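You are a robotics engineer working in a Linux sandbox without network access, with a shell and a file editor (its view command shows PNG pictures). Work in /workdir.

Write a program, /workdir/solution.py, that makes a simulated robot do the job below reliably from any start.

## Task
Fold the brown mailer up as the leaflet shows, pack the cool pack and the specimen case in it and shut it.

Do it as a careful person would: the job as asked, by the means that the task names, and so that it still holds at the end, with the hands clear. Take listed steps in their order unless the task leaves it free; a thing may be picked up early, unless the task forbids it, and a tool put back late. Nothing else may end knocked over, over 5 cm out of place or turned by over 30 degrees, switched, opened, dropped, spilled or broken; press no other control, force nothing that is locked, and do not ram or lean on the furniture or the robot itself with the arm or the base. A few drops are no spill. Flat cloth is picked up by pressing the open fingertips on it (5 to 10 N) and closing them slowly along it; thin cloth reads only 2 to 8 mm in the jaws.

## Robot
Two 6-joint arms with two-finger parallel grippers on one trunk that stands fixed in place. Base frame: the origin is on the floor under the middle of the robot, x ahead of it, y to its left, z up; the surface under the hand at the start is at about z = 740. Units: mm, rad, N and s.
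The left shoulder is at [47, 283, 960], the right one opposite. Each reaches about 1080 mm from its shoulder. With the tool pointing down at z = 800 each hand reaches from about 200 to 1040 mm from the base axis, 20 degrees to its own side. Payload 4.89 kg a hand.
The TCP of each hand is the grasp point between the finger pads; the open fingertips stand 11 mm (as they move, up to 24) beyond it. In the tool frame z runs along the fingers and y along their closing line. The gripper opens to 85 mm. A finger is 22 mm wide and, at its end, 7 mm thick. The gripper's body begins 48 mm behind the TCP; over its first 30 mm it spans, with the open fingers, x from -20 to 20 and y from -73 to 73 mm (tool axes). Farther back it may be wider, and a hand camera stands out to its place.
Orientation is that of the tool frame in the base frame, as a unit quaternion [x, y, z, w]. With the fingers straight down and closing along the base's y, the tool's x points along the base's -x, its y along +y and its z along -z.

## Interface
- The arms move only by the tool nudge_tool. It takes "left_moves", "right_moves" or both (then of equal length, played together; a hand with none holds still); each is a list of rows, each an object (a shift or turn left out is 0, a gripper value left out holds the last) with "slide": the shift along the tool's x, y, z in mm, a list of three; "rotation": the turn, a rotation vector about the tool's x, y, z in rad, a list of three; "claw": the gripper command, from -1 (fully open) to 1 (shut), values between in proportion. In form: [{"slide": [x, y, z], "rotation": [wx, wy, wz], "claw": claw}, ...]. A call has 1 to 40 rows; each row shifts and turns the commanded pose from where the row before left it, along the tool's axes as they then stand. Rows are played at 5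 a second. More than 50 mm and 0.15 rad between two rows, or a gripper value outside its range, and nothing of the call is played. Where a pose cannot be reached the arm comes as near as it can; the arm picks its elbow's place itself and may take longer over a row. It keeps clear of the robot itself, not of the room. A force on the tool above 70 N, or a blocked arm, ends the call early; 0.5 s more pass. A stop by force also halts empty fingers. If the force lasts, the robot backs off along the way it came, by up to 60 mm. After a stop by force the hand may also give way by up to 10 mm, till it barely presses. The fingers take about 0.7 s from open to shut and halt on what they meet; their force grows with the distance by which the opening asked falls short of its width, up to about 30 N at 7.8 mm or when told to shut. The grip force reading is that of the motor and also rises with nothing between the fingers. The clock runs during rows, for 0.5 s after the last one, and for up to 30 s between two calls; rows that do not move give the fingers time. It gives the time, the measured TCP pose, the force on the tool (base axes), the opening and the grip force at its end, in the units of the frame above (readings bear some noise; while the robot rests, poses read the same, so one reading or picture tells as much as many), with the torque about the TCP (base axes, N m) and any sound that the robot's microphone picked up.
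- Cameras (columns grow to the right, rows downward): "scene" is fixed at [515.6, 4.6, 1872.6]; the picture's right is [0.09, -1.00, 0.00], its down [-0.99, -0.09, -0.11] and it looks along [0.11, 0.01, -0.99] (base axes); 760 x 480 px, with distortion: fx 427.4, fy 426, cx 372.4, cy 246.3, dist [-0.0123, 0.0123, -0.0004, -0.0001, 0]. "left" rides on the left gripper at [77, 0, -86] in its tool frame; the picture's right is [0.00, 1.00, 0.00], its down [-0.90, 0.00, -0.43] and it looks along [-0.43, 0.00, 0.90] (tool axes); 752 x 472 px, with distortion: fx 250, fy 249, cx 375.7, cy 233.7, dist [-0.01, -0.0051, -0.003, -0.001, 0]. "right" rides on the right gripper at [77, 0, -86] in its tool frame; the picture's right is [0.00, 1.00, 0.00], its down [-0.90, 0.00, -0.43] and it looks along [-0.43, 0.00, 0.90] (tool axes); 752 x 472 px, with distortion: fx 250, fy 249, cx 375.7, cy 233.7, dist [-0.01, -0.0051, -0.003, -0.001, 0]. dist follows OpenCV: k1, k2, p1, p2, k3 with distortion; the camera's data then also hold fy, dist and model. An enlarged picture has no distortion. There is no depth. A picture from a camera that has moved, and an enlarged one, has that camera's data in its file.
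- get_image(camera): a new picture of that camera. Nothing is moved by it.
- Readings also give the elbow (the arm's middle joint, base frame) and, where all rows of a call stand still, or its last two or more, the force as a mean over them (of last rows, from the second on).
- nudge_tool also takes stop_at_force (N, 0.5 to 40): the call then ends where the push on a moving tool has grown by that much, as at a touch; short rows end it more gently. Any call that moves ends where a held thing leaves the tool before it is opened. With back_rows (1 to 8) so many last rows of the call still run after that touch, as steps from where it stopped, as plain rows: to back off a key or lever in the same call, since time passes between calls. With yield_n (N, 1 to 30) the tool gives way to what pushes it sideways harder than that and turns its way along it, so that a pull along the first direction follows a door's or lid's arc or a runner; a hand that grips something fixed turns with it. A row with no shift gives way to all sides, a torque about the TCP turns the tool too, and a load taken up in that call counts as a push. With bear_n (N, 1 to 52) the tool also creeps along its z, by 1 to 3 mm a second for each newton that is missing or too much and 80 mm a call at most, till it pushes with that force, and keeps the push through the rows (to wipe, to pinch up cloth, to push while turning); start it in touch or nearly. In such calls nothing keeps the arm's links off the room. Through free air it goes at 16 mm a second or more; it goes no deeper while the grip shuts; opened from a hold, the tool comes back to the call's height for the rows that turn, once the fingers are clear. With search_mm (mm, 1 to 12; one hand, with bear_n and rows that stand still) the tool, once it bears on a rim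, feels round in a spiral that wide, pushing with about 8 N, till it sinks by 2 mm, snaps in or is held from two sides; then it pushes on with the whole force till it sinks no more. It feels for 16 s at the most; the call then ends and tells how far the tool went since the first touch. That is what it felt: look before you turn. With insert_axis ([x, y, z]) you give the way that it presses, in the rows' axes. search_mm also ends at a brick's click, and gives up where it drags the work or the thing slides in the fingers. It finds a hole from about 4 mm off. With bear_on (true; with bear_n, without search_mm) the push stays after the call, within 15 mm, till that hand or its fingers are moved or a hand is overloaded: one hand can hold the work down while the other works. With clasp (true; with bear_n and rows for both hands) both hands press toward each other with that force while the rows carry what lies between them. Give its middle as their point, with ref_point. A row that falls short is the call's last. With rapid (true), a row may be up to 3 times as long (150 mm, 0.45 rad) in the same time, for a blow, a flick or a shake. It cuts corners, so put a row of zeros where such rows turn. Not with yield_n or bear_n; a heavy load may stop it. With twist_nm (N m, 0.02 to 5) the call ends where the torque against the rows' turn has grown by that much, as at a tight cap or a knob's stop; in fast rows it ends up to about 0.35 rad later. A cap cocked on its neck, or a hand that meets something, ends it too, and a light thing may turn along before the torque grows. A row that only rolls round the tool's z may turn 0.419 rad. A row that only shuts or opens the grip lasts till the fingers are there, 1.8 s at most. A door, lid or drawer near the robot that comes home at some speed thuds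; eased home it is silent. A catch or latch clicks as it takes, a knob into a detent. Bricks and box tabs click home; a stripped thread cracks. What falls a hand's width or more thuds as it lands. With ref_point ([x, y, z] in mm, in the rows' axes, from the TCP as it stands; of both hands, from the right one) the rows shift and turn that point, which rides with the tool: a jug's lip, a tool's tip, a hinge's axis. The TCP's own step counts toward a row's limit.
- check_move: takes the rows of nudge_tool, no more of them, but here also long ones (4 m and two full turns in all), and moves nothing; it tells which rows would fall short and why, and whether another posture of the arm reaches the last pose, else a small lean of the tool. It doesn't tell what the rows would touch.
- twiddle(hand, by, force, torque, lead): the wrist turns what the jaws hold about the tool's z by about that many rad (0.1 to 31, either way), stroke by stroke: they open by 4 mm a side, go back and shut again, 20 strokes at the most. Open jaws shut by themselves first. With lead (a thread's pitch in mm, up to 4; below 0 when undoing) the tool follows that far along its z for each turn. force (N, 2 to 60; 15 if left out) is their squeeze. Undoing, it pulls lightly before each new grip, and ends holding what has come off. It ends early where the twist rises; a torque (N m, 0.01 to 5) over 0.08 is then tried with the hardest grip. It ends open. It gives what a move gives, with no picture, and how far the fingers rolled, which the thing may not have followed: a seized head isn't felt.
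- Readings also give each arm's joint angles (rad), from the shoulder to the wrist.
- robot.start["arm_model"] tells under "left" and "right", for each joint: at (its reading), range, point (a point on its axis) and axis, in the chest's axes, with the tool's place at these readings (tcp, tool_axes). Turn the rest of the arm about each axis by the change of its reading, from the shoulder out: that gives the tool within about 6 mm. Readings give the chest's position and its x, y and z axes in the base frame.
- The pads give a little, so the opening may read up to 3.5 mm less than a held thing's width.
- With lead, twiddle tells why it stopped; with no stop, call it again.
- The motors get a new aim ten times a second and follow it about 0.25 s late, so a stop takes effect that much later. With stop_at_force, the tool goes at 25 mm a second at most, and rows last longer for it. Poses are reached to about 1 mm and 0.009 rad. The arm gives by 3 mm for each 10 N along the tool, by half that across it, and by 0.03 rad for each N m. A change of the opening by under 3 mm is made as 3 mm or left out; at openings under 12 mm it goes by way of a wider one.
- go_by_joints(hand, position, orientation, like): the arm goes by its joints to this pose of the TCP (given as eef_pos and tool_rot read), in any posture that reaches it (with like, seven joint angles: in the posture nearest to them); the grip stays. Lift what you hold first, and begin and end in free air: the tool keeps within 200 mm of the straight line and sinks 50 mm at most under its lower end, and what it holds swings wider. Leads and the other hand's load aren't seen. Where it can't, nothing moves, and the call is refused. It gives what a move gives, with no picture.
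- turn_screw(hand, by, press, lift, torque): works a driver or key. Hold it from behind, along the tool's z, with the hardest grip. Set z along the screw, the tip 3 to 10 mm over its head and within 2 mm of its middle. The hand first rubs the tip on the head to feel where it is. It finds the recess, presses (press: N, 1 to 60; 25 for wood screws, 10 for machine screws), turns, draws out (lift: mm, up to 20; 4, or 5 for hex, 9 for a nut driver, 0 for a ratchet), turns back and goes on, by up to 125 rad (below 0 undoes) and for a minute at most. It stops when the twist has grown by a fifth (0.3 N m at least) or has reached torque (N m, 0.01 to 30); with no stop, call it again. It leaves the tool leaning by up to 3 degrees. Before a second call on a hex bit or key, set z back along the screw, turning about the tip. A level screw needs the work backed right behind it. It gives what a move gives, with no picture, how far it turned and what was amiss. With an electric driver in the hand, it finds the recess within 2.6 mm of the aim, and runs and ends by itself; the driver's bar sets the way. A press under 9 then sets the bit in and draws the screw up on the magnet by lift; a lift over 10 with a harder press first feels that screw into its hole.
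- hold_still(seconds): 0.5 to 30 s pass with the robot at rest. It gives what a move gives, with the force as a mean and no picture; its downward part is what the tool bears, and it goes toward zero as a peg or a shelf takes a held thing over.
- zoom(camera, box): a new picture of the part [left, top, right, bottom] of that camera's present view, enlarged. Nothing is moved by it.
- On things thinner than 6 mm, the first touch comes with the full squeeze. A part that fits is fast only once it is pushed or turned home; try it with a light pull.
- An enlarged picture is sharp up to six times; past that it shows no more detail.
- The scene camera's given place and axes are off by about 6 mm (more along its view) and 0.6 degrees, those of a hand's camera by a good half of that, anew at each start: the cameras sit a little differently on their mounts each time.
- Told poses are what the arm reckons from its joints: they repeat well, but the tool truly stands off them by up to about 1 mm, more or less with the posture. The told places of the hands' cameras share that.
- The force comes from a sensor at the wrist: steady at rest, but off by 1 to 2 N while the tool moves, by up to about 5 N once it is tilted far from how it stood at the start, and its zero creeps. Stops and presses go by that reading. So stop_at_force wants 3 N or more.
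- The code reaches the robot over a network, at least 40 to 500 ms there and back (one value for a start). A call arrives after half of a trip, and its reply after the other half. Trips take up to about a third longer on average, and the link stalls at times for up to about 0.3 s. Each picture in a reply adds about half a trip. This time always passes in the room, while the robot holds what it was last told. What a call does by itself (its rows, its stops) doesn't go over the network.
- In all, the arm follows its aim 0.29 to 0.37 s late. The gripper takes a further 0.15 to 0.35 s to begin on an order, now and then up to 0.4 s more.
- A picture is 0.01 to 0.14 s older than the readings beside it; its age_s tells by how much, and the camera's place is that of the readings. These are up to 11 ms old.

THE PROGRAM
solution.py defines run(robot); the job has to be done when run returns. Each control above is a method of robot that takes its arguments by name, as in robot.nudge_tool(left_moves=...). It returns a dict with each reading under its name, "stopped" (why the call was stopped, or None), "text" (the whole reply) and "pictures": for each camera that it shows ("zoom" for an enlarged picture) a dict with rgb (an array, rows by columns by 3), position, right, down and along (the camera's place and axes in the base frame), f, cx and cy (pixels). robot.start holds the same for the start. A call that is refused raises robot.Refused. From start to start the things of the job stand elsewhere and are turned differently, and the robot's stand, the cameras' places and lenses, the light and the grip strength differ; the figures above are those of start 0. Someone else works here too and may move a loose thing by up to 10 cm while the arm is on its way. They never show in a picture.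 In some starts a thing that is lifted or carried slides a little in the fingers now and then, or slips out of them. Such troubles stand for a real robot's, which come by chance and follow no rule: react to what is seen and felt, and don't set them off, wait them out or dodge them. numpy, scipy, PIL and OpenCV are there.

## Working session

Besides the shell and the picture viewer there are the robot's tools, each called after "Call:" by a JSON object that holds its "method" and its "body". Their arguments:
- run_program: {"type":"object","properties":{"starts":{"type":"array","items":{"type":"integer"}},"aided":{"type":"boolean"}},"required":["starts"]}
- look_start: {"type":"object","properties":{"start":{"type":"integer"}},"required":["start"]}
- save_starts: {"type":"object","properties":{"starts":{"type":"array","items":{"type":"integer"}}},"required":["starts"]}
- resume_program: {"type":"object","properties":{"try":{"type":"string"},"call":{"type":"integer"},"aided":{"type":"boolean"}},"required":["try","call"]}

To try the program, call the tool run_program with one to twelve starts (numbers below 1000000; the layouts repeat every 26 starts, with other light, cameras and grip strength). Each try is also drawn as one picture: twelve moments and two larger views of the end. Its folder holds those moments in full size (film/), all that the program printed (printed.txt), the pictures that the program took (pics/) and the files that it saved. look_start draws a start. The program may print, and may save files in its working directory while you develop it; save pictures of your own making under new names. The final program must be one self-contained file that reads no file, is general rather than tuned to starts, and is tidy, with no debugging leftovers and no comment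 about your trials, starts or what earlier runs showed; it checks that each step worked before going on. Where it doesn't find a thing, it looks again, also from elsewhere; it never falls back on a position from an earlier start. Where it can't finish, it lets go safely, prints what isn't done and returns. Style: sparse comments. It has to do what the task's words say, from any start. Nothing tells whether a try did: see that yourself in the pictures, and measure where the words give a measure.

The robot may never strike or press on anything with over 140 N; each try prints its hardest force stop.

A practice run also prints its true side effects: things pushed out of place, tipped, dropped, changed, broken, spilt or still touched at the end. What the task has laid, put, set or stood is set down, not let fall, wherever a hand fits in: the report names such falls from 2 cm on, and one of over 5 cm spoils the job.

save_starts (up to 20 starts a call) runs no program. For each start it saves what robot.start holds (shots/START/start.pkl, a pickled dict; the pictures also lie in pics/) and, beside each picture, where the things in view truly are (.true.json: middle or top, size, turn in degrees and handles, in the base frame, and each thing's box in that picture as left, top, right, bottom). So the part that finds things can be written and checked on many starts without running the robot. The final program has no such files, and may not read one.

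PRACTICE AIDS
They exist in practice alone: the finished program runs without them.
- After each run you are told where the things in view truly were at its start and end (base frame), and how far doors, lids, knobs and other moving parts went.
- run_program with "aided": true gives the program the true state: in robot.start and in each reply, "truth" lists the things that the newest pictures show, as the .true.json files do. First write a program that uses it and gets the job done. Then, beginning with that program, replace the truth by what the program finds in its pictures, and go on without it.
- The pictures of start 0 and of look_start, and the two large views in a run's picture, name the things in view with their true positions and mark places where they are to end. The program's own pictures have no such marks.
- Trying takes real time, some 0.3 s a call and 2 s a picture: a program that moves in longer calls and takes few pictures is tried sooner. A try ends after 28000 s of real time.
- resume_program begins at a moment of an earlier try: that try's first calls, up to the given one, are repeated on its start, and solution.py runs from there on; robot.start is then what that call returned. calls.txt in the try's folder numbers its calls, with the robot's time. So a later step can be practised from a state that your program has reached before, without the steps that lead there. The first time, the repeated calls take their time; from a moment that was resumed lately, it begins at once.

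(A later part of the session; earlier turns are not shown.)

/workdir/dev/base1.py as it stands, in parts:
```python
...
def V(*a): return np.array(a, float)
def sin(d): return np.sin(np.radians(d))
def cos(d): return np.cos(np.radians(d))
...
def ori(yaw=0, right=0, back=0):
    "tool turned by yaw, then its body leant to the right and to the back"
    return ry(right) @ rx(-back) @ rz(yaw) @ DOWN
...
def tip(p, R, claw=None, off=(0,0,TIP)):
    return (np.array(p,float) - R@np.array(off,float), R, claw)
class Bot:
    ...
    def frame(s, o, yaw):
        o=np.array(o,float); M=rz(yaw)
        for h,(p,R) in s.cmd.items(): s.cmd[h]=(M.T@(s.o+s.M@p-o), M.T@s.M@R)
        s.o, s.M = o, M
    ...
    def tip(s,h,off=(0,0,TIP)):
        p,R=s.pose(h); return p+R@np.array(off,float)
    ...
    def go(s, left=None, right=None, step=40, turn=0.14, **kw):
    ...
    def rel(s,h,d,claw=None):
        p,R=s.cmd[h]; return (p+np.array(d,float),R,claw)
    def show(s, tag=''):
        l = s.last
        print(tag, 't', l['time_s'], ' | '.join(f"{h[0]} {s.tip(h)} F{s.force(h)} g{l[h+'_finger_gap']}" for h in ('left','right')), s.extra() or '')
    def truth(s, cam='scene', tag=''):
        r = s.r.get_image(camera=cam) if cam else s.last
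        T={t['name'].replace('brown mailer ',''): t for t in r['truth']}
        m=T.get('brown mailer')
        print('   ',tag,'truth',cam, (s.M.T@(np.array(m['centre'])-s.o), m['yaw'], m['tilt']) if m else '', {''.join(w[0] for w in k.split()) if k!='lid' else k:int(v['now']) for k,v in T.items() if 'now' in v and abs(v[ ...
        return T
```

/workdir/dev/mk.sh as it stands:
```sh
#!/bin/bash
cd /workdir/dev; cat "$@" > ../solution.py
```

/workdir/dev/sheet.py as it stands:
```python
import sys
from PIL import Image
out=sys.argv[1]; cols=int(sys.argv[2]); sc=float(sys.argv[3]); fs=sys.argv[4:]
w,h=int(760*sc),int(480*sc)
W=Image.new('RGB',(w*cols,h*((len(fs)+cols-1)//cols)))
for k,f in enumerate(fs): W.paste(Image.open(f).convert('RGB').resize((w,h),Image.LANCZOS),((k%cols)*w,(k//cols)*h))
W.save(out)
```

Call:
{"method": "run_program", "body": {"starts": [0], "aided": true}}

```text
start 0: the program ran to its end; ended at 67 s after 38 calls; force stops 0; side effects: specimen box is still touched; picture: runs/004_start0/film.png
truly, at the start (base frame, mm): brown mailer middle [743.0, 31.0, 741.0], turned -96.0 degrees; cool pack middle [784.0, 419.0, 749.0], turned -119.0 degrees; brown mailer inside top [747.0, 31.0, 743.0], turned -96.0 degrees; specimen case middle [597.0, -372.0, 749.0], turned -109.0 degrees; brown mailer right inner wall middle [723.0, -164.0, 741.0], turned to 0.0 degrees (shut 90.0, open 0.0); brown mailer right wall top middle [726.0, -131.0, 741.0], turned to 0.0 degrees (shut 90.0, open 0.0); brown mailer right outer wall middle [730.0, -97.0, 741.0], turned to 0.0 degrees (shut 90.0, open 0.0); brown mailer right front ear middle [640.0, -81.0, 741.0], turned to -0.0 degrees (shut 90.0, open 0.0); brown mailer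 right back ear middle [820.0, -100.0, 741.0], turned to 0.0 degrees (shut 90.0, open 0.0); brown mailer left front ear middle [665.0, 162.0, 741.0], turned to -0.0 degrees (shut 90.0, open 0.0); brown mailer right lid wing middle [914.0, -97.0, 741.0], turned to 0.0 degrees (shut 90.0, open 0.0); brown mailer left inner wall middle [763.0, 226.0, 741.0], turned to 0.0 degrees (shut 90.0, open 0.0); brown mailer left wall top middle [760.0, 193.0, 741.0], turned to 0.0 degrees (shut 90.0, open 0.0); brown mailer front wall middle [652.0, 40.0, 741.0], turned to 0.0 degrees (shut 90.0, open 0.0); brown mailer left outer wall middle [756.0, 159.0, 741.0], turned to 0.0 degrees (shut 90.0, open 0.0); brown mailer back wall middle [835.0, 21.0, 741.0], turned to -0.0 degrees (shut 90.0, open 0.0)
truly, at the end (base frame, mm): brown mailer middle [744.0, 31.0, 741.0], turned -95.0 degrees; cool pack middle [784.0, 419.0, 749.0], turned -119.0 degrees; brown mailer inside top [748.0, 30.0, 743.0], turned -95.0 degrees; specimen case middle [597.0, -372.0, 749.0], turned -109.0 degrees; brown mailer left outer wall middle [757.0, 159.0, 741.0], turned to 0.0 degrees (shut 90.0, open 0.0); brown mailer front wall middle [653.0, 40.0, 741.0], turned to -0.0 degrees (shut 90.0, open 0.0); brown mailer left back ear middle [846.0, 144.0, 742.0], turned to 0.0 degrees (shut 90.0, open 0.0); brown mailer back wall middle [836.0, 22.0, 741.0], turned to -0.0 degrees (shut 90.0, open 0.0); brown mailer right front ear middle [642.0, -82.0, 742.0], turned to 0.0 degrees (shut 90.0, open 0.0); brown mailer left wall top middle [760.0, 193.0, 741.0], turned to -0.0 degrees (shut 90.0, open 0.0); brown mailer left front ear middle [666.0, 161.0, 742.0], turned to 0.0 degrees (shut 90.0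, open 0.0); brown mailer left inner wall middle [763.0, 226.0, 741.0], turned to 0.0 degrees (shut 90.0, open 0.0); brown mailer right outer wall middle [732.0, -98.0, 741.0], turned to -0.0 degrees (shut 90.0, open 0.0); brown mailer left lid wing middle [938.0, 122.0, 742.0], turned to 0.0 degrees (shut 90.0, open 0.0); brown mailer lid middle [926.0, 13.0, 741.0], turned to 0.0 degrees (shut 90.0, open 0.0); brown mailer right wall top middle [729.0, -131.0, 741.0], turned to 0.0 degrees (shut 90.0, open 0.0)
truly, parts that move: brown mailer right inner wall turns from 90 (shut) to 0 (open) degrees: 0 at the start, 0 to 0 on the way, 0 at the end; brown mailer right wall top turns from 90 (shut) to 0 (open) degrees: 0 at the start, 0 to 0 on the way, 0 at the end; brown mailer right outer wall turns from 90 (shut) to 0 (open) degrees: 0 at the start, 0 to 0 on the way, -0 at the end; brown mailer right front ear turns from 90 (shut) to 0 (open) degrees: -0 at the start, -0 to -0 on the way, 0 at the end; brown mailer right back ear turns from 90 (shut) to 0 (open) degrees: 0 at the start, 0 to 0 on the way, 0 at the end; brown mailer left front ear turns from 90 (shut) to 0 (open) degrees: -0 at the start, -0 to -0 on the way, 0 at the end; brown mailer right lid wing turns from 90 (shut) to 0 (open) degrees: 0 at the start, 0 to 0 on the way, 0 at the end; brown mailer left inner wall turns from 90 (shut) to 0 (open) degrees: 0 at the start, 0 to 0 on the way, 0 at the end
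on the row's line, as far along as the tool got"]
     truth right (array([-0.1,  0.8,  1. ]), -95.0, 0) {}
3 t 19.1 l [-50.6  20.1   6.8] F[-0.2  2.5  1.8] g0.0 | r [  49.3 -132.1    3.4] F[ 0.1  0.2 -0.2] g0.0 
     truth None (array([-0.1,  0.8,  1. ]), -95.0, 0) {}
6 t 20.0 l [-50.6  20.    6.8] F[-0.3  2.3  1.8] g0.0 | r [  49.2 -132.3    6.5] F[ 0.1  0.4 -0.4] g0.0 
     truth None (array([-0.1,  0.8,  1. ]), -95.0, 0) {}
10 t 21.0 l [-50.6  20.    6.8] F[0.2 2.3 2.2] g0.0 | r [  49.4 -131.5   10.6] F[ 0.5  0.2 -0.3] g0.0 
     truth None (array([-0.1,  0.8,  1. ]), -95.0, 0) {}
     truth right (array([-0.1,  0.8,  1. ]), -95.0, 0) {}
20 t 22.5 l [-50.6  19.9   6.9] F[-0.3  2.   2.1] g0.0 | r [  49.9 -129.    19.4] F[0.4 0.3 0.1] g0.0 
     truth None (array([-0.1,  0.8,  1. ]), -95.0, 0) {}
30 t 23.9 l [-50.6  19.9   6.9] F[-0.   2.   2.1] g0.0 | r [  49.8 -124.2   28.8] F[-0.1 -0.6 -0.4] g0.0 
     truth None (array([-0.1,  0.8,  1. ]), -95.0, 0) {}
     truth right (array([-0.1,  0.8,  1. ]), -95.0, 0) {}
45 t 25.7 l [-50.6  19.9   6.9] F[-0.5  1.7  2.2] g0.0 | r [  49.8 -114.5   39.7] F[ 0.1  0.  -0.1] g0.0 
     truth None (array([-0.1,  0.8,  1. ]), -95.0, 0) {}
60 t 27.5 l [-50.6  19.9   6.9] F[-0.1  1.7  2.2] g0.0 | r [  49.8 -102.2   48.7] F[ 0.3  0.  -0.4] g0.0 
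     truth None (array([-0.1,  0.8,  1. ]), -95.0, 0) {}
     truth right (array([-0.1,  0.8,  1. ]), -95.0, 0) {}
     truth scene (array([-0.1,  0.8,  1. ]), -95.0, 0) {}
push t 29.7 l [-50.6  19.9   6.9] F[-0.3  1.2  2.3] g0.0 | r [ 49.8 -75.9  44.7] F[ 0.2 -0.1 -0.4] g0.0 
     truth right (array([-0.1,  0.8,  1. ]), -95.0, 0) {}
off t 31.6 l [-50.6  19.9   6.9] F[-0.2  1.3  2.1] g0.0 | r [  50.1 -130.7   44.9] F[0.1 0.4 0.1] g0.0 
     truth right (array([-0.1,  0.8,  1. ]), -95.0, 0) {}
push t 36.0 l [-50.6  19.9   6.9] F[-0.3  1.5  2.3] g0.0 | r [ 49.8 -60.3  39.6] F[0.1 0.4 0.1] g0.0 
     truth right (array([-0.1,  0.8,  1. ]), -95.0, 0) {}
off t 38.3 l [-50.6  19.9   6.8] F[0.  1.7 2.2] g0.0 | r [  49.6 -131.4   39.4] F[ 0.3  0.3 -0.4] g0.0 
     truth right (array([-0.1,  0.8,  1. ]), -95.0, 0) {}
push t 43.4 l [-50.6  19.8   6.9] F[0.2 1.2 2.3] g0.0 | r [ 48.9 -45.5  28.9] F[ 0.4 -0.4 -0.7] g0.0 
     truth right (array([-0.1,  0.8,  1. ]), -95.0, 0) {}
off t 45.9 l [-50.6  19.8   6.9] F[0.1 2.  1.9] g0.0 | r [  49.6 -132.2   28.3] F[ 0.5  0.4 -0.4] g0.0 
     truth right (array([-0.1,  0.8,  1. ]), -95.0, 0) {}
     truth right (array([-0.1,  0.8,  1. ]), -95.0, 0) {}
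```

```bash
cd /workdir; head -14 runs/004_start0/printed.txt | cut -c1-600; python3 dev/sheet.py /tmp/a.png 2 0.8 $(ls runs/004_start0/pics/*.png | sed -n '4,5p') runs/004_start0/film/0[35]*
```

```text
a t 2.6 l [-49.8  19.6  59.7] F[-0.3  1.2  0. ] g0.0 | r [  49.4 -150.    60.4] F[ 0.4 -0.2 -0.3] g0.0 
table t 6.3 l [-50.6  19.7  59.8] F[-0.6  0.7 -0.2] g0.0 | r [  49.7 -150.1    0. ] F[ 0.1 -0.1  0.1] g0.0 ["stopped in row 10 (right hand): the force on the tool changed by as much as was asked; the commanded pose now lies on the row's line, as far along as the tool got"]
rest t 7.5 l [-50.6  19.7  59.8] F[-0.7  0.7 -0.1] g0.0 | r [  49.7 -150.     0. ] F[-0.2 -0.2 -0.2] g0.0 
-2 t 8.3 l [-50.6  19.7  59.9] F[-0.8  0.8  0. ] g0.0 | r [  49.7 -150.1   -0.1] F[ 0.7 -1.2  4.1] g0.0 
rest t 9.6 l [-50.6  19.7  59.9] F[-0.5  0.8  0. ] g0.0 | r [  49.6 -150.1   -0.1] F[ 0.9 -1.4  4.3] g0.0 
+2 t 10.4 l [-50.6  19.7  59.8] F[-0.7  0.6  0. ] g0.0 | r [  49.6 -150.1    0. ] F[-0.1 -0.4  0.1] g0.0 
+1 t 11.2 l [-50.6  19.8  59.8] F[-0.5  0.6 -0.1] g0.0 | r [  49.6 -150.5    0.9] F[ 0.2  0.  -0.1] g0.0 
floor t 14.6 l [-50.4  19.6   6.6] F[0.4 1.3 1.9] g0.0 | r [  49.6 -150.5    0.9] F[0.1 0.2 0. ] g0.0 ["stopped in row 10 (left hand): the force on the tool changed by as much as was asked; the commanded pose now lies on the row's line, as far along as the tool got"]
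press t 15.4 l [-50.3  19.7   6. ] F[-0.3  0.2  6.7] g0.0 | r [  49.6 -150.6    1. ] F[-0.   0.1 -0.2] g0.0 
edge t 18.2 l [-50.6  20.2   6.8] F[-0.3  2.5  2.3] g0.0 | r [  49.8 -133.1    1.2] F[-0.4  0.2  0.1] g0.0 ["stopped in row 11 (right hand): the force on the tool changed by as much as was asked; the commanded pose now lies on the row's line, as far along as the tool got"]
     truth right (array([-0.1,  0.8,  1. ]), -95.0, 0) {}
3 t 19.1 l [-50.6  20.1   6.8] F[-0.2  2.5  1.8] g0.0 | r [  49.3 -132.1    3.4] F[ 0.1  0.2 -0.2] g0.0 
     truth None (array([-0.1,  0.8,  1. ]), -95.0, 0) {}
6 t 20.0 l [-50.6  20.    6.8] F[-0.3  2.3  1.8] g0.0 | r [  49.2 -132.3    6.5] F[ 0.1  0.4 -0.4] g0.0 
```

View /tmp/a.png

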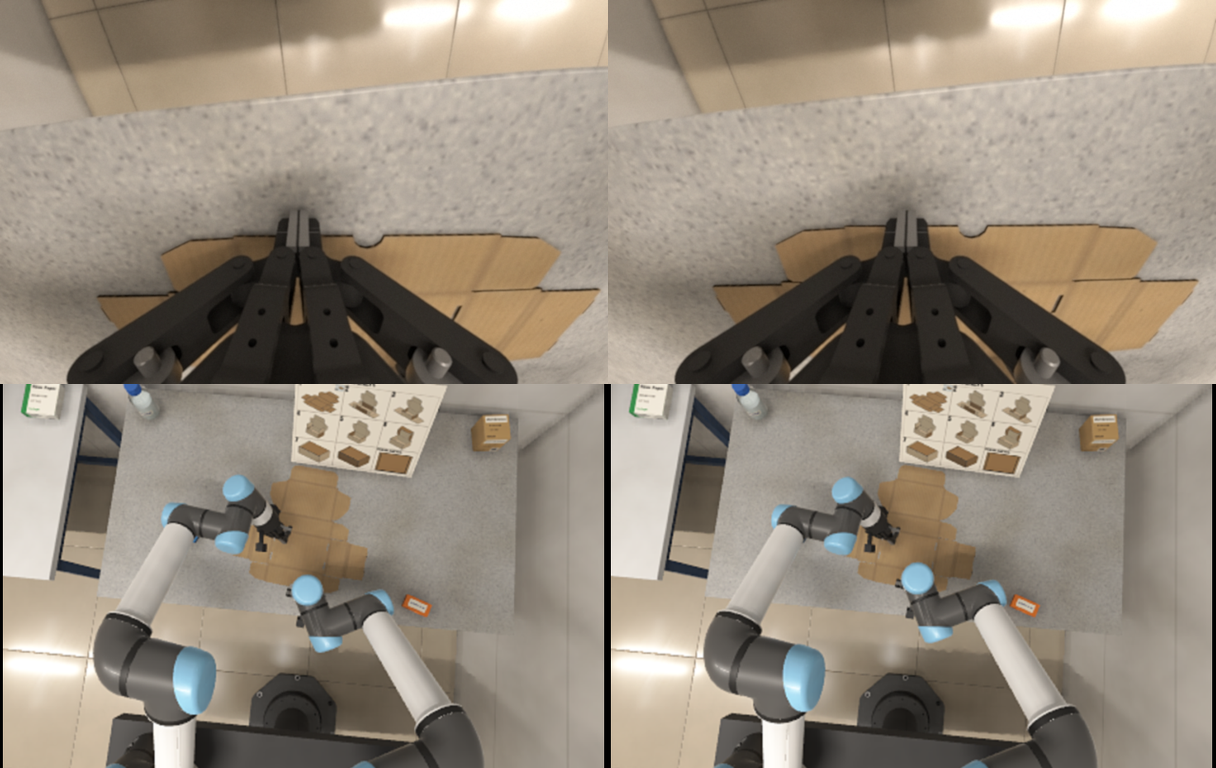

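```bash
cd /workdir/dev; sed -i "s/return \[l for l in s.last\['text'\].split('\\\\n') if/return [l[:70] for l in s.last['text'].split('\\\\n') if/" base1.py; grep -n "l\[:70\]" base1.py | head -2; cat > e2.py <<'E'
def run(robot):
    b=Bot(robot); b.frame((743.2,31,740),-95.8)
    RL=ori(0,-25,10); RR=ori(0,25,-5)
    b.go(left=[tip((-50,20,60),RL,1),tip((-50,20,12),RL,1)], right=[tip((50,-150,60),ori(),1),tip((50,-140,0.7),ori(),1)]); b.show('a')
    b.go(left=[b.rel('left',(0,0,0))]*5,bear_n=20,bear_on=True); b.show('press')
    b.go(right=[b.rel('right',(0,30,0))],step=2,stop_at_force=4); b.show('edge')
    b.go(right=[b.rel('right',(0,2,0))]); b.show('pre')
    p=b.cmd['right'][0]+V(0,0,-24)
    for a in (3,6,10,20,30,45,60):
        b.go(right=[tip(p+V(0,60.5*(1-cos(a))+0.5,60.5*sin(a)*0.9),ori())],step=3); b.show(a)
        if a in (10,30,60): b.truth('right')
    for y,zz in ((-61.5,45),(-45,40),(-30,30)):
        b.go(right=[tip((50,y-3-11,zz),ori())],step=4); b.show('push'); b.truth('right')
        b.go(right=[tip((50,-130,zz),ori())],step=10); b.show('off'); b.truth('right')
    robot.hold_still(seconds=20); b.truth('right')
E
./mk.sh base1.py e2.py
```

```text
64:        return [l[:70] for l in s.last['text'].split('\n') if not l.startswith(('left_','right_','chest','time_s','left joints','right joints'))]
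```

Call:
{"method": "run_program", "body": {"starts": [0], "aided": true}}

```text
start 0: the program ran to its end; ended at 56 s after 28 calls; force stops 0; side effects: specimen box is still touched; picture: runs/005_start0/film.png
truly, at the start (base frame, mm): brown mailer middle [743.0, 31.0, 741.0], turned -96.0 degrees; cool pack middle [784.0, 419.0, 749.0], turned -119.0 degrees; brown mailer inside top [747.0, 31.0, 743.0], turned -96.0 degrees; specimen case middle [597.0, -372.0, 749.0], turned -109.0 degrees; brown mailer right inner wall middle [723.0, -164.0, 741.0], turned to 0.0 degrees (shut 90.0, open 0.0); brown mailer right wall top middle [726.0, -131.0, 741.0], turned to 0.0 degrees (shut 90.0, open 0.0); brown mailer right outer wall middle [730.0, -97.0, 741.0], turned to 0.0 degrees (shut 90.0, open 0.0); brown mailer right front ear middle [640.0, -81.0, 741.0], turned to -0.0 degrees (shut 90.0, open 0.0); brown mailer right back ear middle [820.0, -100.0, 741.0], turned to 0.0 degrees (shut 90.0, open 0.0); brown mailer left front ear middle [665.0, 162.0, 741.0], turned to -0.0 degrees (shut 90.0, open 0.0); brown mailer right lid wing middle [914.0, -97.0, 741.0], turned to 0.0 degrees (shut 90.0, open 0.0); brown mailer left inner wall middle [763.0, 226.0, 741.0], turned to 0.0 degrees (shut 90.0, open 0.0); brown mailer left wall top middle [760.0, 193.0, 741.0], turned to 0.0 degrees (shut 90.0, open 0.0); brown mailer front wall middle [652.0, 40.0, 741.0], turned to 0.0 degrees (shut 90.0, open 0.0); brown mailer left outer wall middle [756.0, 159.0, 741.0], turned to 0.0 degrees (shut 90.0, open 0.0); brown mailer back wall middle [835.0, 21.0, 741.0], turned to -0.0 degrees (shut 90.0, open 0.0)
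truly, at the end (base frame, mm): brown mailer middle [744.0, 28.0, 741.0], turned -95.0 degrees; cool pack middle [784.0, 419.0, 749.0], turned -119.0 degrees; brown mailer inside top [748.0, 28.0, 743.0], turned -95.0 degrees; specimen case middle [597.0, -372.0, 749.0], turned -109.0 degrees; brown mailer left outer wall middle [756.0, 157.0, 741.0], turned to 0.0 degrees (shut 90.0, open 0.0); brown mailer front wall middle [653.0, 36.0, 742.0], turned to 1.3 degrees (shut 90.0, open 0.0); brown mailer back wall middle [836.0, 20.0, 741.0], turned to 0.0 degrees (shut 90.0, open 0.0); brown mailer left back ear middle [846.0, 142.0, 742.0], turned to 0.0 degrees (shut 90.0, open 0.0); brown mailer right front ear middle [643.0, -85.0, 742.0], turned to 0.0 degrees (shut 90.0, open 0.0); brown mailer left wall top middle [759.0, 190.0, 742.0], turned to -0.0 degrees (shut 90.0, open 0.0); brown mailer left front ear middle [665.0, 158.0, 742.0], turned to 0.0 degrees (shut 90.0, open 0.0); brown mailer left inner wall middle [762.0, 224.0, 742.0], turned to -0.0 degrees (shut 90.0, open 0.0); brown mailer right outer wall middle [733.0, -100.0, 742.0], turned to 0.0 degrees (shut 90.0, open 0.0); brown mailer left lid wing middle [937.0, 121.0, 742.0], turned to 0.0 degrees (shut 90.0, open 0.0); brown mailer lid middle [926.0, 12.0, 741.0], turned to -0.0 degrees (shut 90.0, open 0.0); brown mailer right wall top middle [730.0, -134.0, 742.0], turned to -0.0 degrees (shut 90.0, open 0.0)
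truly, parts that move: brown mailer right inner wall turns from 90 (shut) to 0 (open) degrees: 0 at the start, 0 to 0 on the way, -0 at the end; brown mailer right wall top turns from 90 (shut) to 0 (open) degrees: 0 at the start, 0 to 0 on the way, -0 at the end; brown mailer right outer wall turns from 90 (shut) to 0 (open) degrees: 0 at the start, 0 to 0 on the way, 0 at the end; brown mailer right front ear turns from 90 (shut) to 0 (open) degrees: -0 at the start, -0 to -0 on the way, 0 at the end; brown mailer right back ear turns from 90 (shut) to 0 (open) degrees: 0 at the start, 0 to 0 on the way, 0 at the end; brown mailer left front ear turns from 90 (shut) to 0 (open) degrees: -0 at the start, -0 to -0 on the way, 0 at the end; brown mailer right lid wing turns from 90 (shut) to 0 (open) degrees: 0 at the start, 0 to 0 on the way, 0 at the end; brown mailer left inner wall turns from 90 (shut) to 0 (open) degrees: 0 at the start, 0 to 0 on the way, -0 at the end
a t 3.2 l [-49.8  20.1  12.2] F[-0.   1.4  0.1] g0.0 | r [  49.5 -139.8    1.2] F[-0.2 -0.2 -0.1] g0.0 
press t 4.8 l [-47.   19.4   5.3] F[-8.6  0.5 18.2] g0.0 | r [  49.4 -140.2    1.6] F[ 0.1 -0.1 -0.5] g0.0 
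edge t 6.6 l [-46.5  19.8   5.3] F[-7.4  1.4 17.4] g0.0 | r [  49.6 -133.6    1.6] F[ 0.1  0.1 -0.4] g0.0 ['stopped in row 6 (right hand): the force on the tool changed by as muc']
pre t 7.4 l [-46.4  19.8   5.3] F[-7.8  1.3 17.9] g0.0 | r [  49.9 -132.3    1.2] F[ 0.9 -2.7  0.1] g0.0 
3 t 8.2 l [-46.1  19.9   5.2] F[-7.   2.1 17.5] g0.0 | r [  49.3 -131.5    4.2] F[ 0.9 -3.5  0. ] g0.0 
6 t 9.1 l [-46.1  19.9   5.2] F[-6.8  1.8 17.4] g0.0 | r [  50.  -130.6    7.3] F[ 0.4  0.3 -0.9] g0.0 
10 t 10.1 l [-46.1  19.9   5.2] F[-6.8  1.8 17.2] g0.0 | r [  49.8 -129.6   11. ] F[ 0.1 -0.4 -0.3] g0.0 
     truth right (array([1.9, 1. , 1. ]), -95.0, 0) {'fw': 1}
20 t 11.6 l [-46.1  19.9   5.2] F[-6.8  2.  17.5] g0.0 | r [  50.1 -127.5   19.9] F[ 0.5 -0.1 -0.3] g0.0 
30 t 13.0 l [-46.   19.9   5.2] F[-6.9  2.  17.7] g0.0 | r [  49.6 -122.6   28.6] F[ 0.2 -0.1 -0.2] g0.0 
     truth right (array([1.9, 1. , 1. ]), -95.0, 0) {'fw': 1}
45 t 14.8 l [-46.   19.9   5.2] F[-6.7  2.1 17.4] g0.0 | r [  49.7 -113.6   40.6] F[ 0.3  0.2 -0.5] g0.0 
60 t 16.6 l [-46.   19.9   5.2] F[-6.5  2.  17.5] g0.0 | r [  49.2 -100.3   48.7] F[ 0.4 -0.6 -0.2] g0.0 
     truth right (array([1.9, 1. , 1. ]), -95.0, 0) {'fw': 1}
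push t 18.7 l [-45.9  19.9   5.2] F[-6.6  1.8 17.7] g0.0 | r [ 50.7 -75.6  45.7] F[ 0.2 -0.4  0.2] g0.0 
     truth right (array([1.9, 1. , 1. ]), -95.0, 0) {'fw': 1}
off t 20.6 l [-45.9  19.9   5.2] F[-7.4  1.2 18.3] g0.0 | r [  50.2 -129.8   45.6] F[ 0.1  0.  -0.5] g0.0 
     truth right (array([1.9, 1. , 1. ]), -95.0, 0) {'fw': 1}
push t 25.0 l [-45.8  19.9   5.2] F[-6.3  1.4 17.7] g0.0 | r [ 50.3 -60.   39.9] F[ 0.2  0.  -0.1] g0.0 
     truth right (array([1.9, 1. , 1. ]), -95.0, 0) {'fw': 1}
off t 27.3 l [-45.8  19.9   5.2] F[-6.3  1.3 17.7] g0.0 | r [  50.6 -130.8   40.2] F[ 0.2  0.1 -0.6] g0.0 
     truth right (array([1.9, 1. , 1. ]), -95.0, 0) {'fw': 1}
push t 32.4 l [-45.7  19.9   5.2] F[-6.2  1.2 18.4] g0.0 | r [ 50.6 -45.3  29. ] F[ 0.6 -0.3  0.1] g0.0 
     truth right (array([1.9, 1. , 1. ]), -95.0, 0) {'fw': 1}
off t 34.9 l [-45.7  19.9   5.2] F[-6.1  1.6 17.8] g0.0 | r [  50.4 -131.    29.2] F[ 0.5  0.2 -0.1] g0.0 
     truth right (array([1.9, 1. , 1. ]), -95.0, 0) {'fw': 1}
     truth right (array([2.9, 1.1, 1. ]), -95.0, 0) {'fw': 1}
```

```bash
cd /workdir/dev; sed -i "s/int(v\['now'\])/v['now']/; s/abs(v\['now'\])>0/abs(v['now'])>0.4/" base1.py; cat > e2.py <<'E'
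def run(robot):
    b=Bot(robot); b.frame((743.2,31,740),-95.8)
    RL=ori(0,-25,10); RR=ori(0,25,-5)
    b.go(left=[tip((-50,20,60),RL,1),tip((-50,20,10),RL,1)], right=[tip((50,-150,60),ori(),1),tip((50,-140,0),ori(),1)]); b.show('a')
    b.go(left=[b.rel('left',(0,0,0))]*5,bear_n=30,bear_on=True,insert_axis=(RL.T@V(0,0,-1)).tolist()); b.show('press')
    b.go(right=[b.rel('right',(0,30,0))],step=2,stop_at_force=4); b.show('edge')
    for i in range(3):
        b.go(right=[b.rel('right',(0,1,0))]); b.show('pre')
    p=b.cmd['right'][0]+V(0,0,-24)
    for a in (1,2,3,4,6,10,15,20,30,45,60):
        b.go(right=[tip(p+V(0,60.5*(1-cos(a))+a*0.15,60.5*sin(a)*0.9),ori())],step=3); b.show(a)
        if a in (2,4,10,30,60): b.truth('right')
    for y,zz in ((-61.5,45),(-45,40),(-30,30)):
        b.go(right=[tip((50,y-3-11,zz),ori())],step=4); b.show('push'); b.truth('right')
        b.go(right=[tip((50,-130,zz),ori())],step=10); b.show('off'); b.truth('right')
    robot.hold_still(seconds=10); b.truth('right')
E
./mk.sh base1.py e2.py
```

```text
(no output)
```

Call:
{"method": "run_program", "body": {"starts": [0], "aided": true}}

```text
start 0: the program ran to its end; ended at 51 s after 36 calls; force stops 0; side effects: specimen box is still touched; picture: runs/006_start0/film.png
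truly, at the start (base frame, mm): brown mailer middle [743.0, 31.0, 741.0], turned -96.0 degrees; cool pack middle [784.0, 419.0, 749.0], turned -119.0 degrees; brown mailer inside top [747.0, 31.0, 743.0], turned -96.0 degrees; specimen case middle [597.0, -372.0, 749.0], turned -109.0 degrees; brown mailer right inner wall middle [723.0, -164.0, 741.0], turned to 0.0 degrees (shut 90.0, open 0.0); brown mailer right wall top middle [726.0, -131.0, 741.0], turned to 0.0 degrees (shut 90.0, open 0.0); brown mailer right outer wall middle [730.0, -97.0, 741.0], turned to 0.0 degrees (shut 90.0, open 0.0); brown mailer right front ear middle [640.0, -81.0, 741.0], turned to -0.0 degrees (shut 90.0, open 0.0); brown mailer right back ear middle [820.0, -100.0, 741.0], turned to 0.0 degrees (shut 90.0, open 0.0); brown mailer left front ear middle [665.0, 162.0, 741.0], turned to -0.0 degrees (shut 90.0, open 0.0); brown mailer right lid wing middle [914.0, -97.0, 741.0], turned to 0.0 degrees (shut 90.0, open 0.0); brown mailer left inner wall middle [763.0, 226.0, 741.0], turned to 0.0 degrees (shut 90.0, open 0.0); brown mailer left wall top middle [760.0, 193.0, 741.0], turned to 0.0 degrees (shut 90.0, open 0.0); brown mailer front wall middle [652.0, 40.0, 741.0], turned to 0.0 degrees (shut 90.0, open 0.0); brown mailer left outer wall middle [756.0, 159.0, 741.0], turned to 0.0 degrees (shut 90.0, open 0.0); brown mailer back wall middle [835.0, 21.0, 741.0], turned to -0.0 degrees (shut 90.0, open 0.0)
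truly, at the end (base frame, mm): brown mailer middle [746.0, 30.0, 741.0], turned -95.0 degrees; cool pack middle [784.0, 419.0, 749.0], turned -119.0 degrees; brown mailer inside top [750.0, 30.0, 743.0], turned -95.0 degrees; specimen case middle [597.0, -372.0, 749.0], turned -109.0 degrees; brown mailer left outer wall middle [757.0, 159.0, 742.0], turned to 0.0 degrees (shut 90.0, open 0.0); brown mailer front wall middle [654.0, 39.0, 742.0], turned to 1.1 degrees (shut 90.0, open 0.0); brown mailer left back ear middle [847.0, 144.0, 742.0], turned to 0.0 degrees (shut 90.0, open 0.0); brown mailer back wall middle [838.0, 22.0, 741.0], turned to 0.0 degrees (shut 90.0, open 0.0); brown mailer right front ear middle [644.0, -83.0, 742.0], turned to 0.0 degrees (shut 90.0, open 0.0); brown mailer left wall top middle [761.0, 193.0, 742.0], turned to -0.0 degrees (shut 90.0, open 0.0); brown mailer left front ear middle [667.0, 161.0, 742.0], turned to 0.0 degrees (shut 90.0, open 0.0); brown mailer left inner wall middle [764.0, 226.0, 742.0], turned to -0.0 degrees (shut 90.0, open 0.0); brown mailer right outer wall middle [734.0, -98.0, 742.0], turned to 0.0 degrees (shut 90.0, open 0.0); brown mailer left lid wing middle [939.0, 123.0, 742.0], turned to 0.0 degrees (shut 90.0, open 0.0); brown mailer lid middle [928.0, 14.0, 742.0], turned to -0.0 degrees (shut 90.0, open 0.0); brown mailer right wall top middle [731.0, -132.0, 742.0], turned to -0.0 degrees (shut 90.0, open 0.0)
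truly, parts that move: brown mailer right inner wall turns from 90 (shut) to 0 (open) degrees: 0 at the start, 0 to 0 on the way, -0 at the end; brown mailer right wall top turns from 90 (shut) to 0 (open) degrees: 0 at the start, 0 to 0 on the way, -0 at the end; brown mailer right outer wall turns from 90 (shut) to 0 (open) degrees: 0 at the start, 0 to 0 on the way, 0 at the end; brown mailer right front ear turns from 90 (shut) to 0 (open) degrees: -0 at the start, -0 to -0 on the way, 0 at the end; brown mailer right back ear turns from 90 (shut) to 0 (open) degrees: 0 at the start, 0 to 0 on the way, 0 at the end; brown mailer left front ear turns from 90 (shut) to 0 (open) degrees: -0 at the start, -0 to -0 on the way, 0 at the end; brown mailer right lid wing turns from 90 (shut) to 0 (open) degrees: 0 at the start, 0 to 0 on the way, 0 at the end; brown mailer left inner wall turns from 90 (shut) to 0 (open) degrees: 0 at the start, 0 to 0 on the way, -0 at the end
  0.5] g0.0 
2 t 11.5 l [-50.6  20.9   5. ] F[-2.  -6.3 29.4] g0.0 | r [  49.9 -131.5    0.9] F[ 2.6 -5.5 -0.7] g0.0 
     truth right (array([-0.2,  1.8,  1. ]), -95.0, 0) {'fw': 0.5}
3 t 12.4 l [-50.6  21.    5. ] F[-1.8 -6.4 29.5] g0.0 | r [  50.  -131.4    2. ] F[ 2.2 -5.1 -1. ] g0.0 
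4 t 13.2 l [-50.6  21.1   5. ] F[-1.7 -6.2 29.5] g0.0 | r [  50.1 -131.2    2.4] F[ 1.9 -4.8 -1.3] g0.0 
     truth right (array([-0.2,  1.8,  1. ]), -95.0, 0) {'fw': 2.2}
6 t 14.1 l [-50.7  21.2   5. ] F[-1.6 -6.  27.9] g0.0 | r [  50.  -130.9    4. ] F[ 1.4 -4.6 -1.4] g0.0 
10 t 15.2 l [-50.7  21.5   5. ] F[-1.6 -6.5 29.7] g0.0 | r [  50.3 -127.8    9.7] F[ 0.2 -0.4 -0.2] g0.0 
     truth right (array([-0.2,  1.8,  1. ]), -95.0, 0) {'fw': 1.1}
15 t 16.3 l [-50.7  21.5   5. ] F[-1.4 -6.6 29.7] g0.0 | r [  49.6 -126.    14.2] F[ 0.4  0.4 -0.5] g0.0 
20 t 17.3 l [-50.7  21.5   5. ] F[-1.5 -6.2 29.9] g0.0 | r [  50.  -123.    18.8] F[ 0.4  0.1 -0.5] g0.0 
30 t 18.8 l [-50.7  21.6   5. ] F[-1.7 -6.1 29.9] g0.0 | r [  49.8 -117.4   28. ] F[ 0.1  0.  -0.4] g0.0 
     truth right (array([-0.2,  1.8,  1. ]), -95.0, 0) {'fw': 1.1}
45 t 20.7 l [-50.7  21.6   5. ] F[-1.5 -5.9 29.9] g0.0 | r [  50.2 -105.7   38.8] F[ 0.1 -0.3 -0.4] g0.0 
60 t 22.5 l [-50.7  21.6   5. ] F[-1.4 -6.1 30. ] g0.0 | r [ 49.6 -90.7  47.8] F[0.1 0.2 0.2] g0.0 
     truth right (array([-0.2,  1.8,  1. ]), -95.0, 0) {'fw': 1.1}
push t 24.0 l [-50.7  21.7   5. ] F[-1.  -6.  30.1] g0.0 | r [ 49.8 -75.5  44.9] F[ 0.2 -0.9 -0.4] g0.0 
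     truth right (array([-0.2,  1.8,  1. ]), -95.0, 0) {'fw': 1.1}
off t 26.0 l [-50.7  21.7   5. ] F[-1.3 -5.5 29.3] g0.0 | r [  49.6 -129.9   44.8] F[-0.2 -0.   0. ] g0.0 
     truth right (array([-0.2,  1.8,  1. ]), -95.0, 0) {'fw': 1.1}
push t 30.3 l [-50.7  21.8   5. ] F[-1.2 -5.7 30. ] g0.0 | r [ 49.9 -59.3  39.3] F[ 0.6 -0.6 -0.6] g0.0 
     truth right (array([-0.3,  2.8,  1. ]), -95.0, 0) {'fw': 1.1}
off t 32.6 l [-50.7  21.8   5. ] F[-1.1 -5.1 29.1] g0.0 | r [  49.4 -130.6   40.1] F[ 0.2  0.4 -0.7] g0.0 
     truth right (array([-0.3,  2.8,  1. ]), -95.0, 0) {'fw': 1.1}
push t 37.7 l [-50.7  21.9   5. ] F[-1.3 -5.2 29.9] g0.0 | r [ 49.9 -44.8  28. ] F[-0.4 -0.2 -0.1] g0.0 
     truth right (array([-0.3,  2.8,  1. ]), -95.0, 0) {'fw': 1.1}
off t 40.2 l [-50.6  22.    5. ] F[-0.9 -4.7 29.1] g0.0 | r [  50.2 -130.9   28.1] F[ 0.4  0.3 -0.6] g0.0 
     truth right (array([-0.3,  2.8,  1. ]), -95.0, 0) {'fw': 1.1}
     truth right (array([0.7, 2.9, 1. ]), -95.0, 0) {'fw': 1.1}
```

```bash
cd /workdir/dev; cat >> base1.py <<'E'
_log=[]
_print=print
def print(*a):
    with open('log.txt','a') as f: _print(*a,file=f)
E
cat > e2.py <<'E'
def run(robot):
    b=Bot(robot); b.frame((743.2,31,740),-95.8)
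    RL=ori(0,-25,10); RR=ori(0,25,-5)
    b.go(left=[tip((10,0,60),RL,1),tip((10,0,10),RL,1)], right=[tip((30,-150,60),ori(),1),tip((30,-140,0),ori(),1)]); b.show('a')
    b.go(left=[b.rel('left',(0,0,0))]*5,bear_n=35,bear_on=True,insert_axis=(RL.T@V(0,0,-1)).tolist()); b.show('press')
    b.go(right=[b.rel('right',(0,30,0))],step=2,stop_at_force=4); b.show('edge')
    b.go(right=[b.rel('right',(0,6,0))],step=2); b.show('pre')
    p=b.cmd['right'][0]+V(0,0,-24)
    for a in (2,4,6,8,10,12,15,20,30,45,60):
        b.go(right=[tip(p+V(0,60.5*(1-cos(a)),60.5*sin(a)*0.9),ori())],step=3); b.show(a)
        if a in (4,6,8,10,15,30,60): b.truth('right')
    for y,zz in ((-61.5,45),(-45,40),(-30,30)):
        b.go(right=[tip((30,y-3-11,zz),ori())],step=4); b.show('push'); b.truth('right')
        b.go(right=[tip((30,-130,zz),ori())],step=10); b.show('off'); b.truth('right')
    robot.hold_still(seconds=10); b.truth('right')
E
./mk.sh base1.py e2.py
```

```text
(no output)
```

Call:
{"method": "run_program", "body": {"starts": [0], "aided": true}}

```text
start 0: the program ran to its end; ended at 50 s after 36 calls; force stops 0; side effects: specimen box is still touched; picture: runs/007_start0/film.png
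truly, at the start (base frame, mm): brown mailer middle [743.0, 31.0, 741.0], turned -96.0 degrees; cool pack middle [784.0, 419.0, 749.0], turned -119.0 degrees; brown mailer inside top [747.0, 31.0, 743.0], turned -96.0 degrees; specimen case middle [597.0, -372.0, 749.0], turned -109.0 degrees; brown mailer right inner wall middle [723.0, -164.0, 741.0], turned to 0.0 degrees (shut 90.0, open 0.0); brown mailer right wall top middle [726.0, -131.0, 741.0], turned to 0.0 degrees (shut 90.0, open 0.0); brown mailer right outer wall middle [730.0, -97.0, 741.0], turned to 0.0 degrees (shut 90.0, open 0.0); brown mailer right front ear middle [640.0, -81.0, 741.0], turned to -0.0 degrees (shut 90.0, open 0.0); brown mailer right back ear middle [820.0, -100.0, 741.0], turned to 0.0 degrees (shut 90.0, open 0.0); brown mailer left front ear middle [665.0, 162.0, 741.0], turned to -0.0 degrees (shut 90.0, open 0.0); brown mailer right lid wing middle [914.0, -97.0, 741.0], turned to 0.0 degrees (shut 90.0, open 0.0); brown mailer left inner wall middle [763.0, 226.0, 741.0], turned to 0.0 degrees (shut 90.0, open 0.0); brown mailer left wall top middle [760.0, 193.0, 741.0], turned to 0.0 degrees (shut 90.0, open 0.0); brown mailer front wall middle [652.0, 40.0, 741.0], turned to 0.0 degrees (shut 90.0, open 0.0); brown mailer left outer wall middle [756.0, 159.0, 741.0], turned to 0.0 degrees (shut 90.0, open 0.0); brown mailer back wall middle [835.0, 21.0, 741.0], turned to -0.0 degrees (shut 90.0, open 0.0)
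truly, at the end (base frame, mm): brown mailer middle [746.0, 31.0, 741.0], turned -96.0 degrees; cool pack middle [784.0, 419.0, 749.0], turned -119.0 degrees; brown mailer inside top [750.0, 31.0, 743.0], turned -96.0 degrees; specimen case middle [597.0, -372.0, 749.0], turned -109.0 degrees; brown mailer front wall middle [655.0, 40.0, 742.0], turned to 0.0 degrees (shut 90.0, open 0.0); brown mailer back wall middle [838.0, 22.0, 741.0], turned to 0.0 degrees (shut 90.0, open 0.0); brown mailer right front ear middle [644.0, -82.0, 742.0], turned to 0.0 degrees (shut 90.0, open 0.0); brown mailer left outer wall middle [759.0, 159.0, 742.0], turned to 0.0 degrees (shut 90.0, open 0.0); brown mailer right outer wall middle [734.0, -97.0, 742.0], turned to 0.0 degrees (shut 90.0, open 0.0); brown mailer left back ear middle [848.0, 144.0, 742.0], turned to 0.0 degrees (shut 90.0, open 0.0); brown mailer right back ear middle [825.0, -100.0, 742.0], turned to 0.0 degrees (shut 90.0, open 0.0); brown mailer left front ear middle [668.0, 161.0, 742.0], turned to 0.0 degrees (shut 90.0, open 0.0); brown mailer left wall top middle [762.0, 193.0, 742.0], turned to -0.0 degrees (shut 90.0, open 0.0); brown mailer right wall top middle [730.0, -131.0, 742.0], turned to -0.0 degrees (shut 90.0, open 0.0); brown mailer lid middle [928.0, 13.0, 741.0], turned to -0.0 degrees (shut 90.0, open 0.0); brown mailer left inner wall middle [765.0, 226.0, 742.0], turned to -0.0 degrees (shut 90.0, open 0.0)
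truly, parts that move: brown mailer right inner wall turns from 90 (shut) to 0 (open) degrees: 0 at the start, 0 to 0 on the way, -0 at the end; brown mailer right wall top turns from 90 (shut) to 0 (open) degrees: 0 at the start, 0 to 0 on the way, -0 at the end; brown mailer right outer wall turns from 90 (shut) to 0 (open) degrees: 0 at the start, 0 to 0 on the way, 0 at the end; brown mailer right front ear turns from 90 (shut) to 0 (open) degrees: -0 at the start, -0 to -0 on the way, 0 at the end; brown mailer right back ear turns from 90 (shut) to 0 (open) degrees: 0 at the start, 0 to 0 on the way, 0 at the end; brown mailer left front ear turns from 90 (shut) to 0 (open) degrees: -0 at the start, -0 to -0 on the way, 0 at the end; brown mailer right lid wing turns from 90 (shut) to 0 (open) degrees: 0 at the start, 0 to 0 on the way, 0 at the end; brown mailer left inner wall turns from 90 (shut) to 0 (open) degrees: 0 at the start, 0 to 0 on the way, -0 at the end
```

```bash
cd /workdir; cat $(ls -d runs/* | tail -1)/log.txt
```

```text
a t 3.0 l [ 9.7  0.3 10. ] F[-0.   1.4  0.1] g0.0 | r [  29.5 -139.7    0. ] F[0.7 0.9 1.2] g0.0 
press t 4.7 l [9.4 0.3 5.1] F[ -2.7 -10.   34.9] g0.0 | r [  30.  -140.5    0.3] F[-0.   0.3 -0.3] g0.0 
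edge t 6.4 l [9.3 0.2 5.1] F[ -2.8 -10.3  34.9] g0.0 | r [  30.1 -133.9    0.1] F[ 0.2 -1.3 -0.2] g0.0 ['stopped in row 6 (right hand): the force on the tool changed by as muc']
pre t 7.6 l [8.4 1.7 5. ] F[-4.2 -5.3 33.1] g0.0 | r [  29.8 -131.5    0.5] F[  1.7 -10.4   2.8] g0.0 
2 t 8.5 l [8.4 1.8 5. ] F[-5.1 -5.8 35.8] g0.0 | r [  30.  -131.2    1.3] F[  0.4 -10.   -0.1] g0.0 
4 t 9.3 l [8.5 1.9 5. ] F[-4.8 -5.6 35.4] g0.0 | r [  29.9 -131.2    3.1] F[ 0.6 -9.6 -1.2] g0.0 
     truth right (array([-0.2,  1.8,  1. ]), -96.0, 0) {'fw': 2.4}
6 t 10.2 l [8.5 2.  5. ] F[-4.8 -5.6 35. ] g0.0 | r [  30.  -131.1    5. ] F[ 0.3 -9.3 -1.3] g0.0 
     truth right (array([-0.2,  1.8,  1. ]), -96.0, 0) {'fw': 4.1}
8 t 11.1 l [8.5 2.  5. ] F[-4.9 -5.5 35.1] g0.0 | r [  30.1 -130.9    6.4] F[ 0.2 -8.9 -1.8] g0.0 
     truth right (array([-0.2,  1.8,  1. ]), -96.0, 0) {'fw': 5.5}
10 t 12.1 l [8.4 2.2 5. ] F[-4.7 -5.2 34.9] g0.0 | r [  30.1 -130.6    8.5] F[  1.1 -10.5  -1.4] g0.0 
     truth right (array([-0.2,  1.8,  1. ]), -96.0, 0) {'fw': 7.4}
12 t 13.0 l [8.5 2.2 5. ] F[-4.6 -5.2 35.1] g0.0 | r [  30.  -130.    10.3] F[-0.  -8.5 -2.1] g0.0 
15 t 13.8 l [8.5 2.3 5. ] F[-4.5 -4.2 35. ] g0.0 | r [  30.  -129.7   12.3] F[  1.  -10.7  -2.3] g0.0 
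     truth right (array([-0.3,  2.8,  1. ]), -96.0, 0) {'fw': 11.0}
20 t 14.9 l [8.5 2.7 5.1] F[-4.5 -4.9 35.2] g0.0 | r [  30.4 -123.4   19.8] F[ 0.1 -0.3 -0.2] g0.0 
30 t 17.2 l [8.5 2.7 5. ] F[-4.7 -4.7 35.1] g0.0 | r [  29.4 -119.4   27.7] F[ 0.1  0.  -0.3] g0.0 
     truth right (array([-0.3,  2.8,  1. ]), -96.0, 0) {}
45 t 18.9 l [8.5 2.7 5. ] F[-4.5 -4.4 35.1] g0.0 | r [  29.8 -109.9   38.5] F[ 0.  -0.2 -0.6] g0.0 
60 t 20.7 l [8.5 2.7 5. ] F[-4.3 -4.4 34.8] g0.0 | r [ 30.2 -97.   47.1] F[ 0.6 -0.3 -0.1] g0.0 
     truth right (array([-0.3,  2.8,  1. ]), -96.0, 0) {}
push t 22.7 l [8.5 2.7 5. ] F[-4.1 -4.4 35.3] g0.0 | r [ 29.7 -75.   44.9] F[-0.1 -0.4 -0.2] g0.0 
     truth right (array([-0.3,  2.8,  1. ]), -96.0, 0) {}
off t 24.6 l [8.6 2.8 5. ] F[-4.3 -4.2 35. ] g0.0 | r [  29.5 -129.5   44.9] F[ 0.5  0.2 -0.2] g0.0 
     truth right (array([-0.3,  2.8,  1. ]), -96.0, 0) {}
push t 28.9 l [8.6 2.8 5. ] F[-4.3 -4.5 35.6] g0.0 | r [ 30.3 -59.3  39.9] F[ 0.5 -0.1  0. ] g0.0 
     truth right (array([-0.3,  2.8,  1. ]), -96.0, 0) {}
off t 31.2 l [8.6 2.8 5. ] F[-4.1 -3.5 34.9] g0.0 | r [  30.  -130.3   39.3] F[0.1 0.5 0. ] g0.0 
     truth right (array([-0.3,  2.8,  1. ]), -96.0, 0) {}
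push t 36.4 l [8.7 2.9 5.1] F[-3.9 -4.2 35.7] g0.0 | r [ 29.9 -45.2  28.5] F[0.6 0.2 0. ] g0.0 
     truth right (array([-0.3,  2.8,  1. ]), -96.0, 0) {}
off t 38.9 l [8.7 2.9 5.1] F[-4.2 -3.4 35.4] g0.0 | r [  29.9 -130.9   27.9] F[ 0.   0.5 -0.6] g0.0 
     truth right (array([-0.3,  2.8,  1. ]), -96.0, 0) {}
     truth right (array([-0.3,  2.8,  1. ]), -96.0, 0) {}
```

```bash
cd /workdir/dev; cat > e2.py <<'E'
def run(robot):
    b=Bot(robot); b.frame((743.2,31,740),-95.8)
    RL=ori(0,-25,10); RR=ori(0,25,-5)
    b.go(left=[tip((10,10,60),RL,1),tip((10,10,10),RL,1)], right=[tip((30,-150,60),ori(),1),tip((30,-140,0),ori(),1)]); b.show('a')
    b.go(left=[b.rel('left',(0,0,0))]*5,bear_n=40,bear_on=True,insert_axis=(RL.T@V(0,-0.35,-0.937)).tolist()); b.show('press')
    b.go(right=[b.rel('right',(0,30,0))],step=2,stop_at_force=4); b.show('edge')
    b.go(right=[b.rel('right',(0,11,0))],step=2); b.show('pre')
    p=b.cmd['right'][0]+V(0,0,-24)-V(0,11,0)
    for a in (4,8,12,16,20,24,28,32,36,40,45,50):
        b.go(right=[tip(p+V(0,60.5-(60.5-11)*cos(a),(60.5-11)*sin(a)),ori())],step=3); b.show(a)
        if a in (8,16,24,32,40,50): b.truth('right')
    b.go(right=[tip((30,-150,60),ori())]); b.truth('right')
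    b.go(right=[tip((30,-150,2),ori())]); 
    for y,zz in ((-90,25),(-61.5,45),(-45,40),(-30,30)):
        b.go(right=[tip((30,y-3-11,zz),ori())],step=4); b.show('push'); b.truth('right')
        b.go(right=[tip((30,-135,zz),ori())],step=10); b.show('off'); b.truth('right')
    robot.hold_still(seconds=10); b.truth('right')
E
./mk.sh base1.py e2.py
```

```text
(no output)
```

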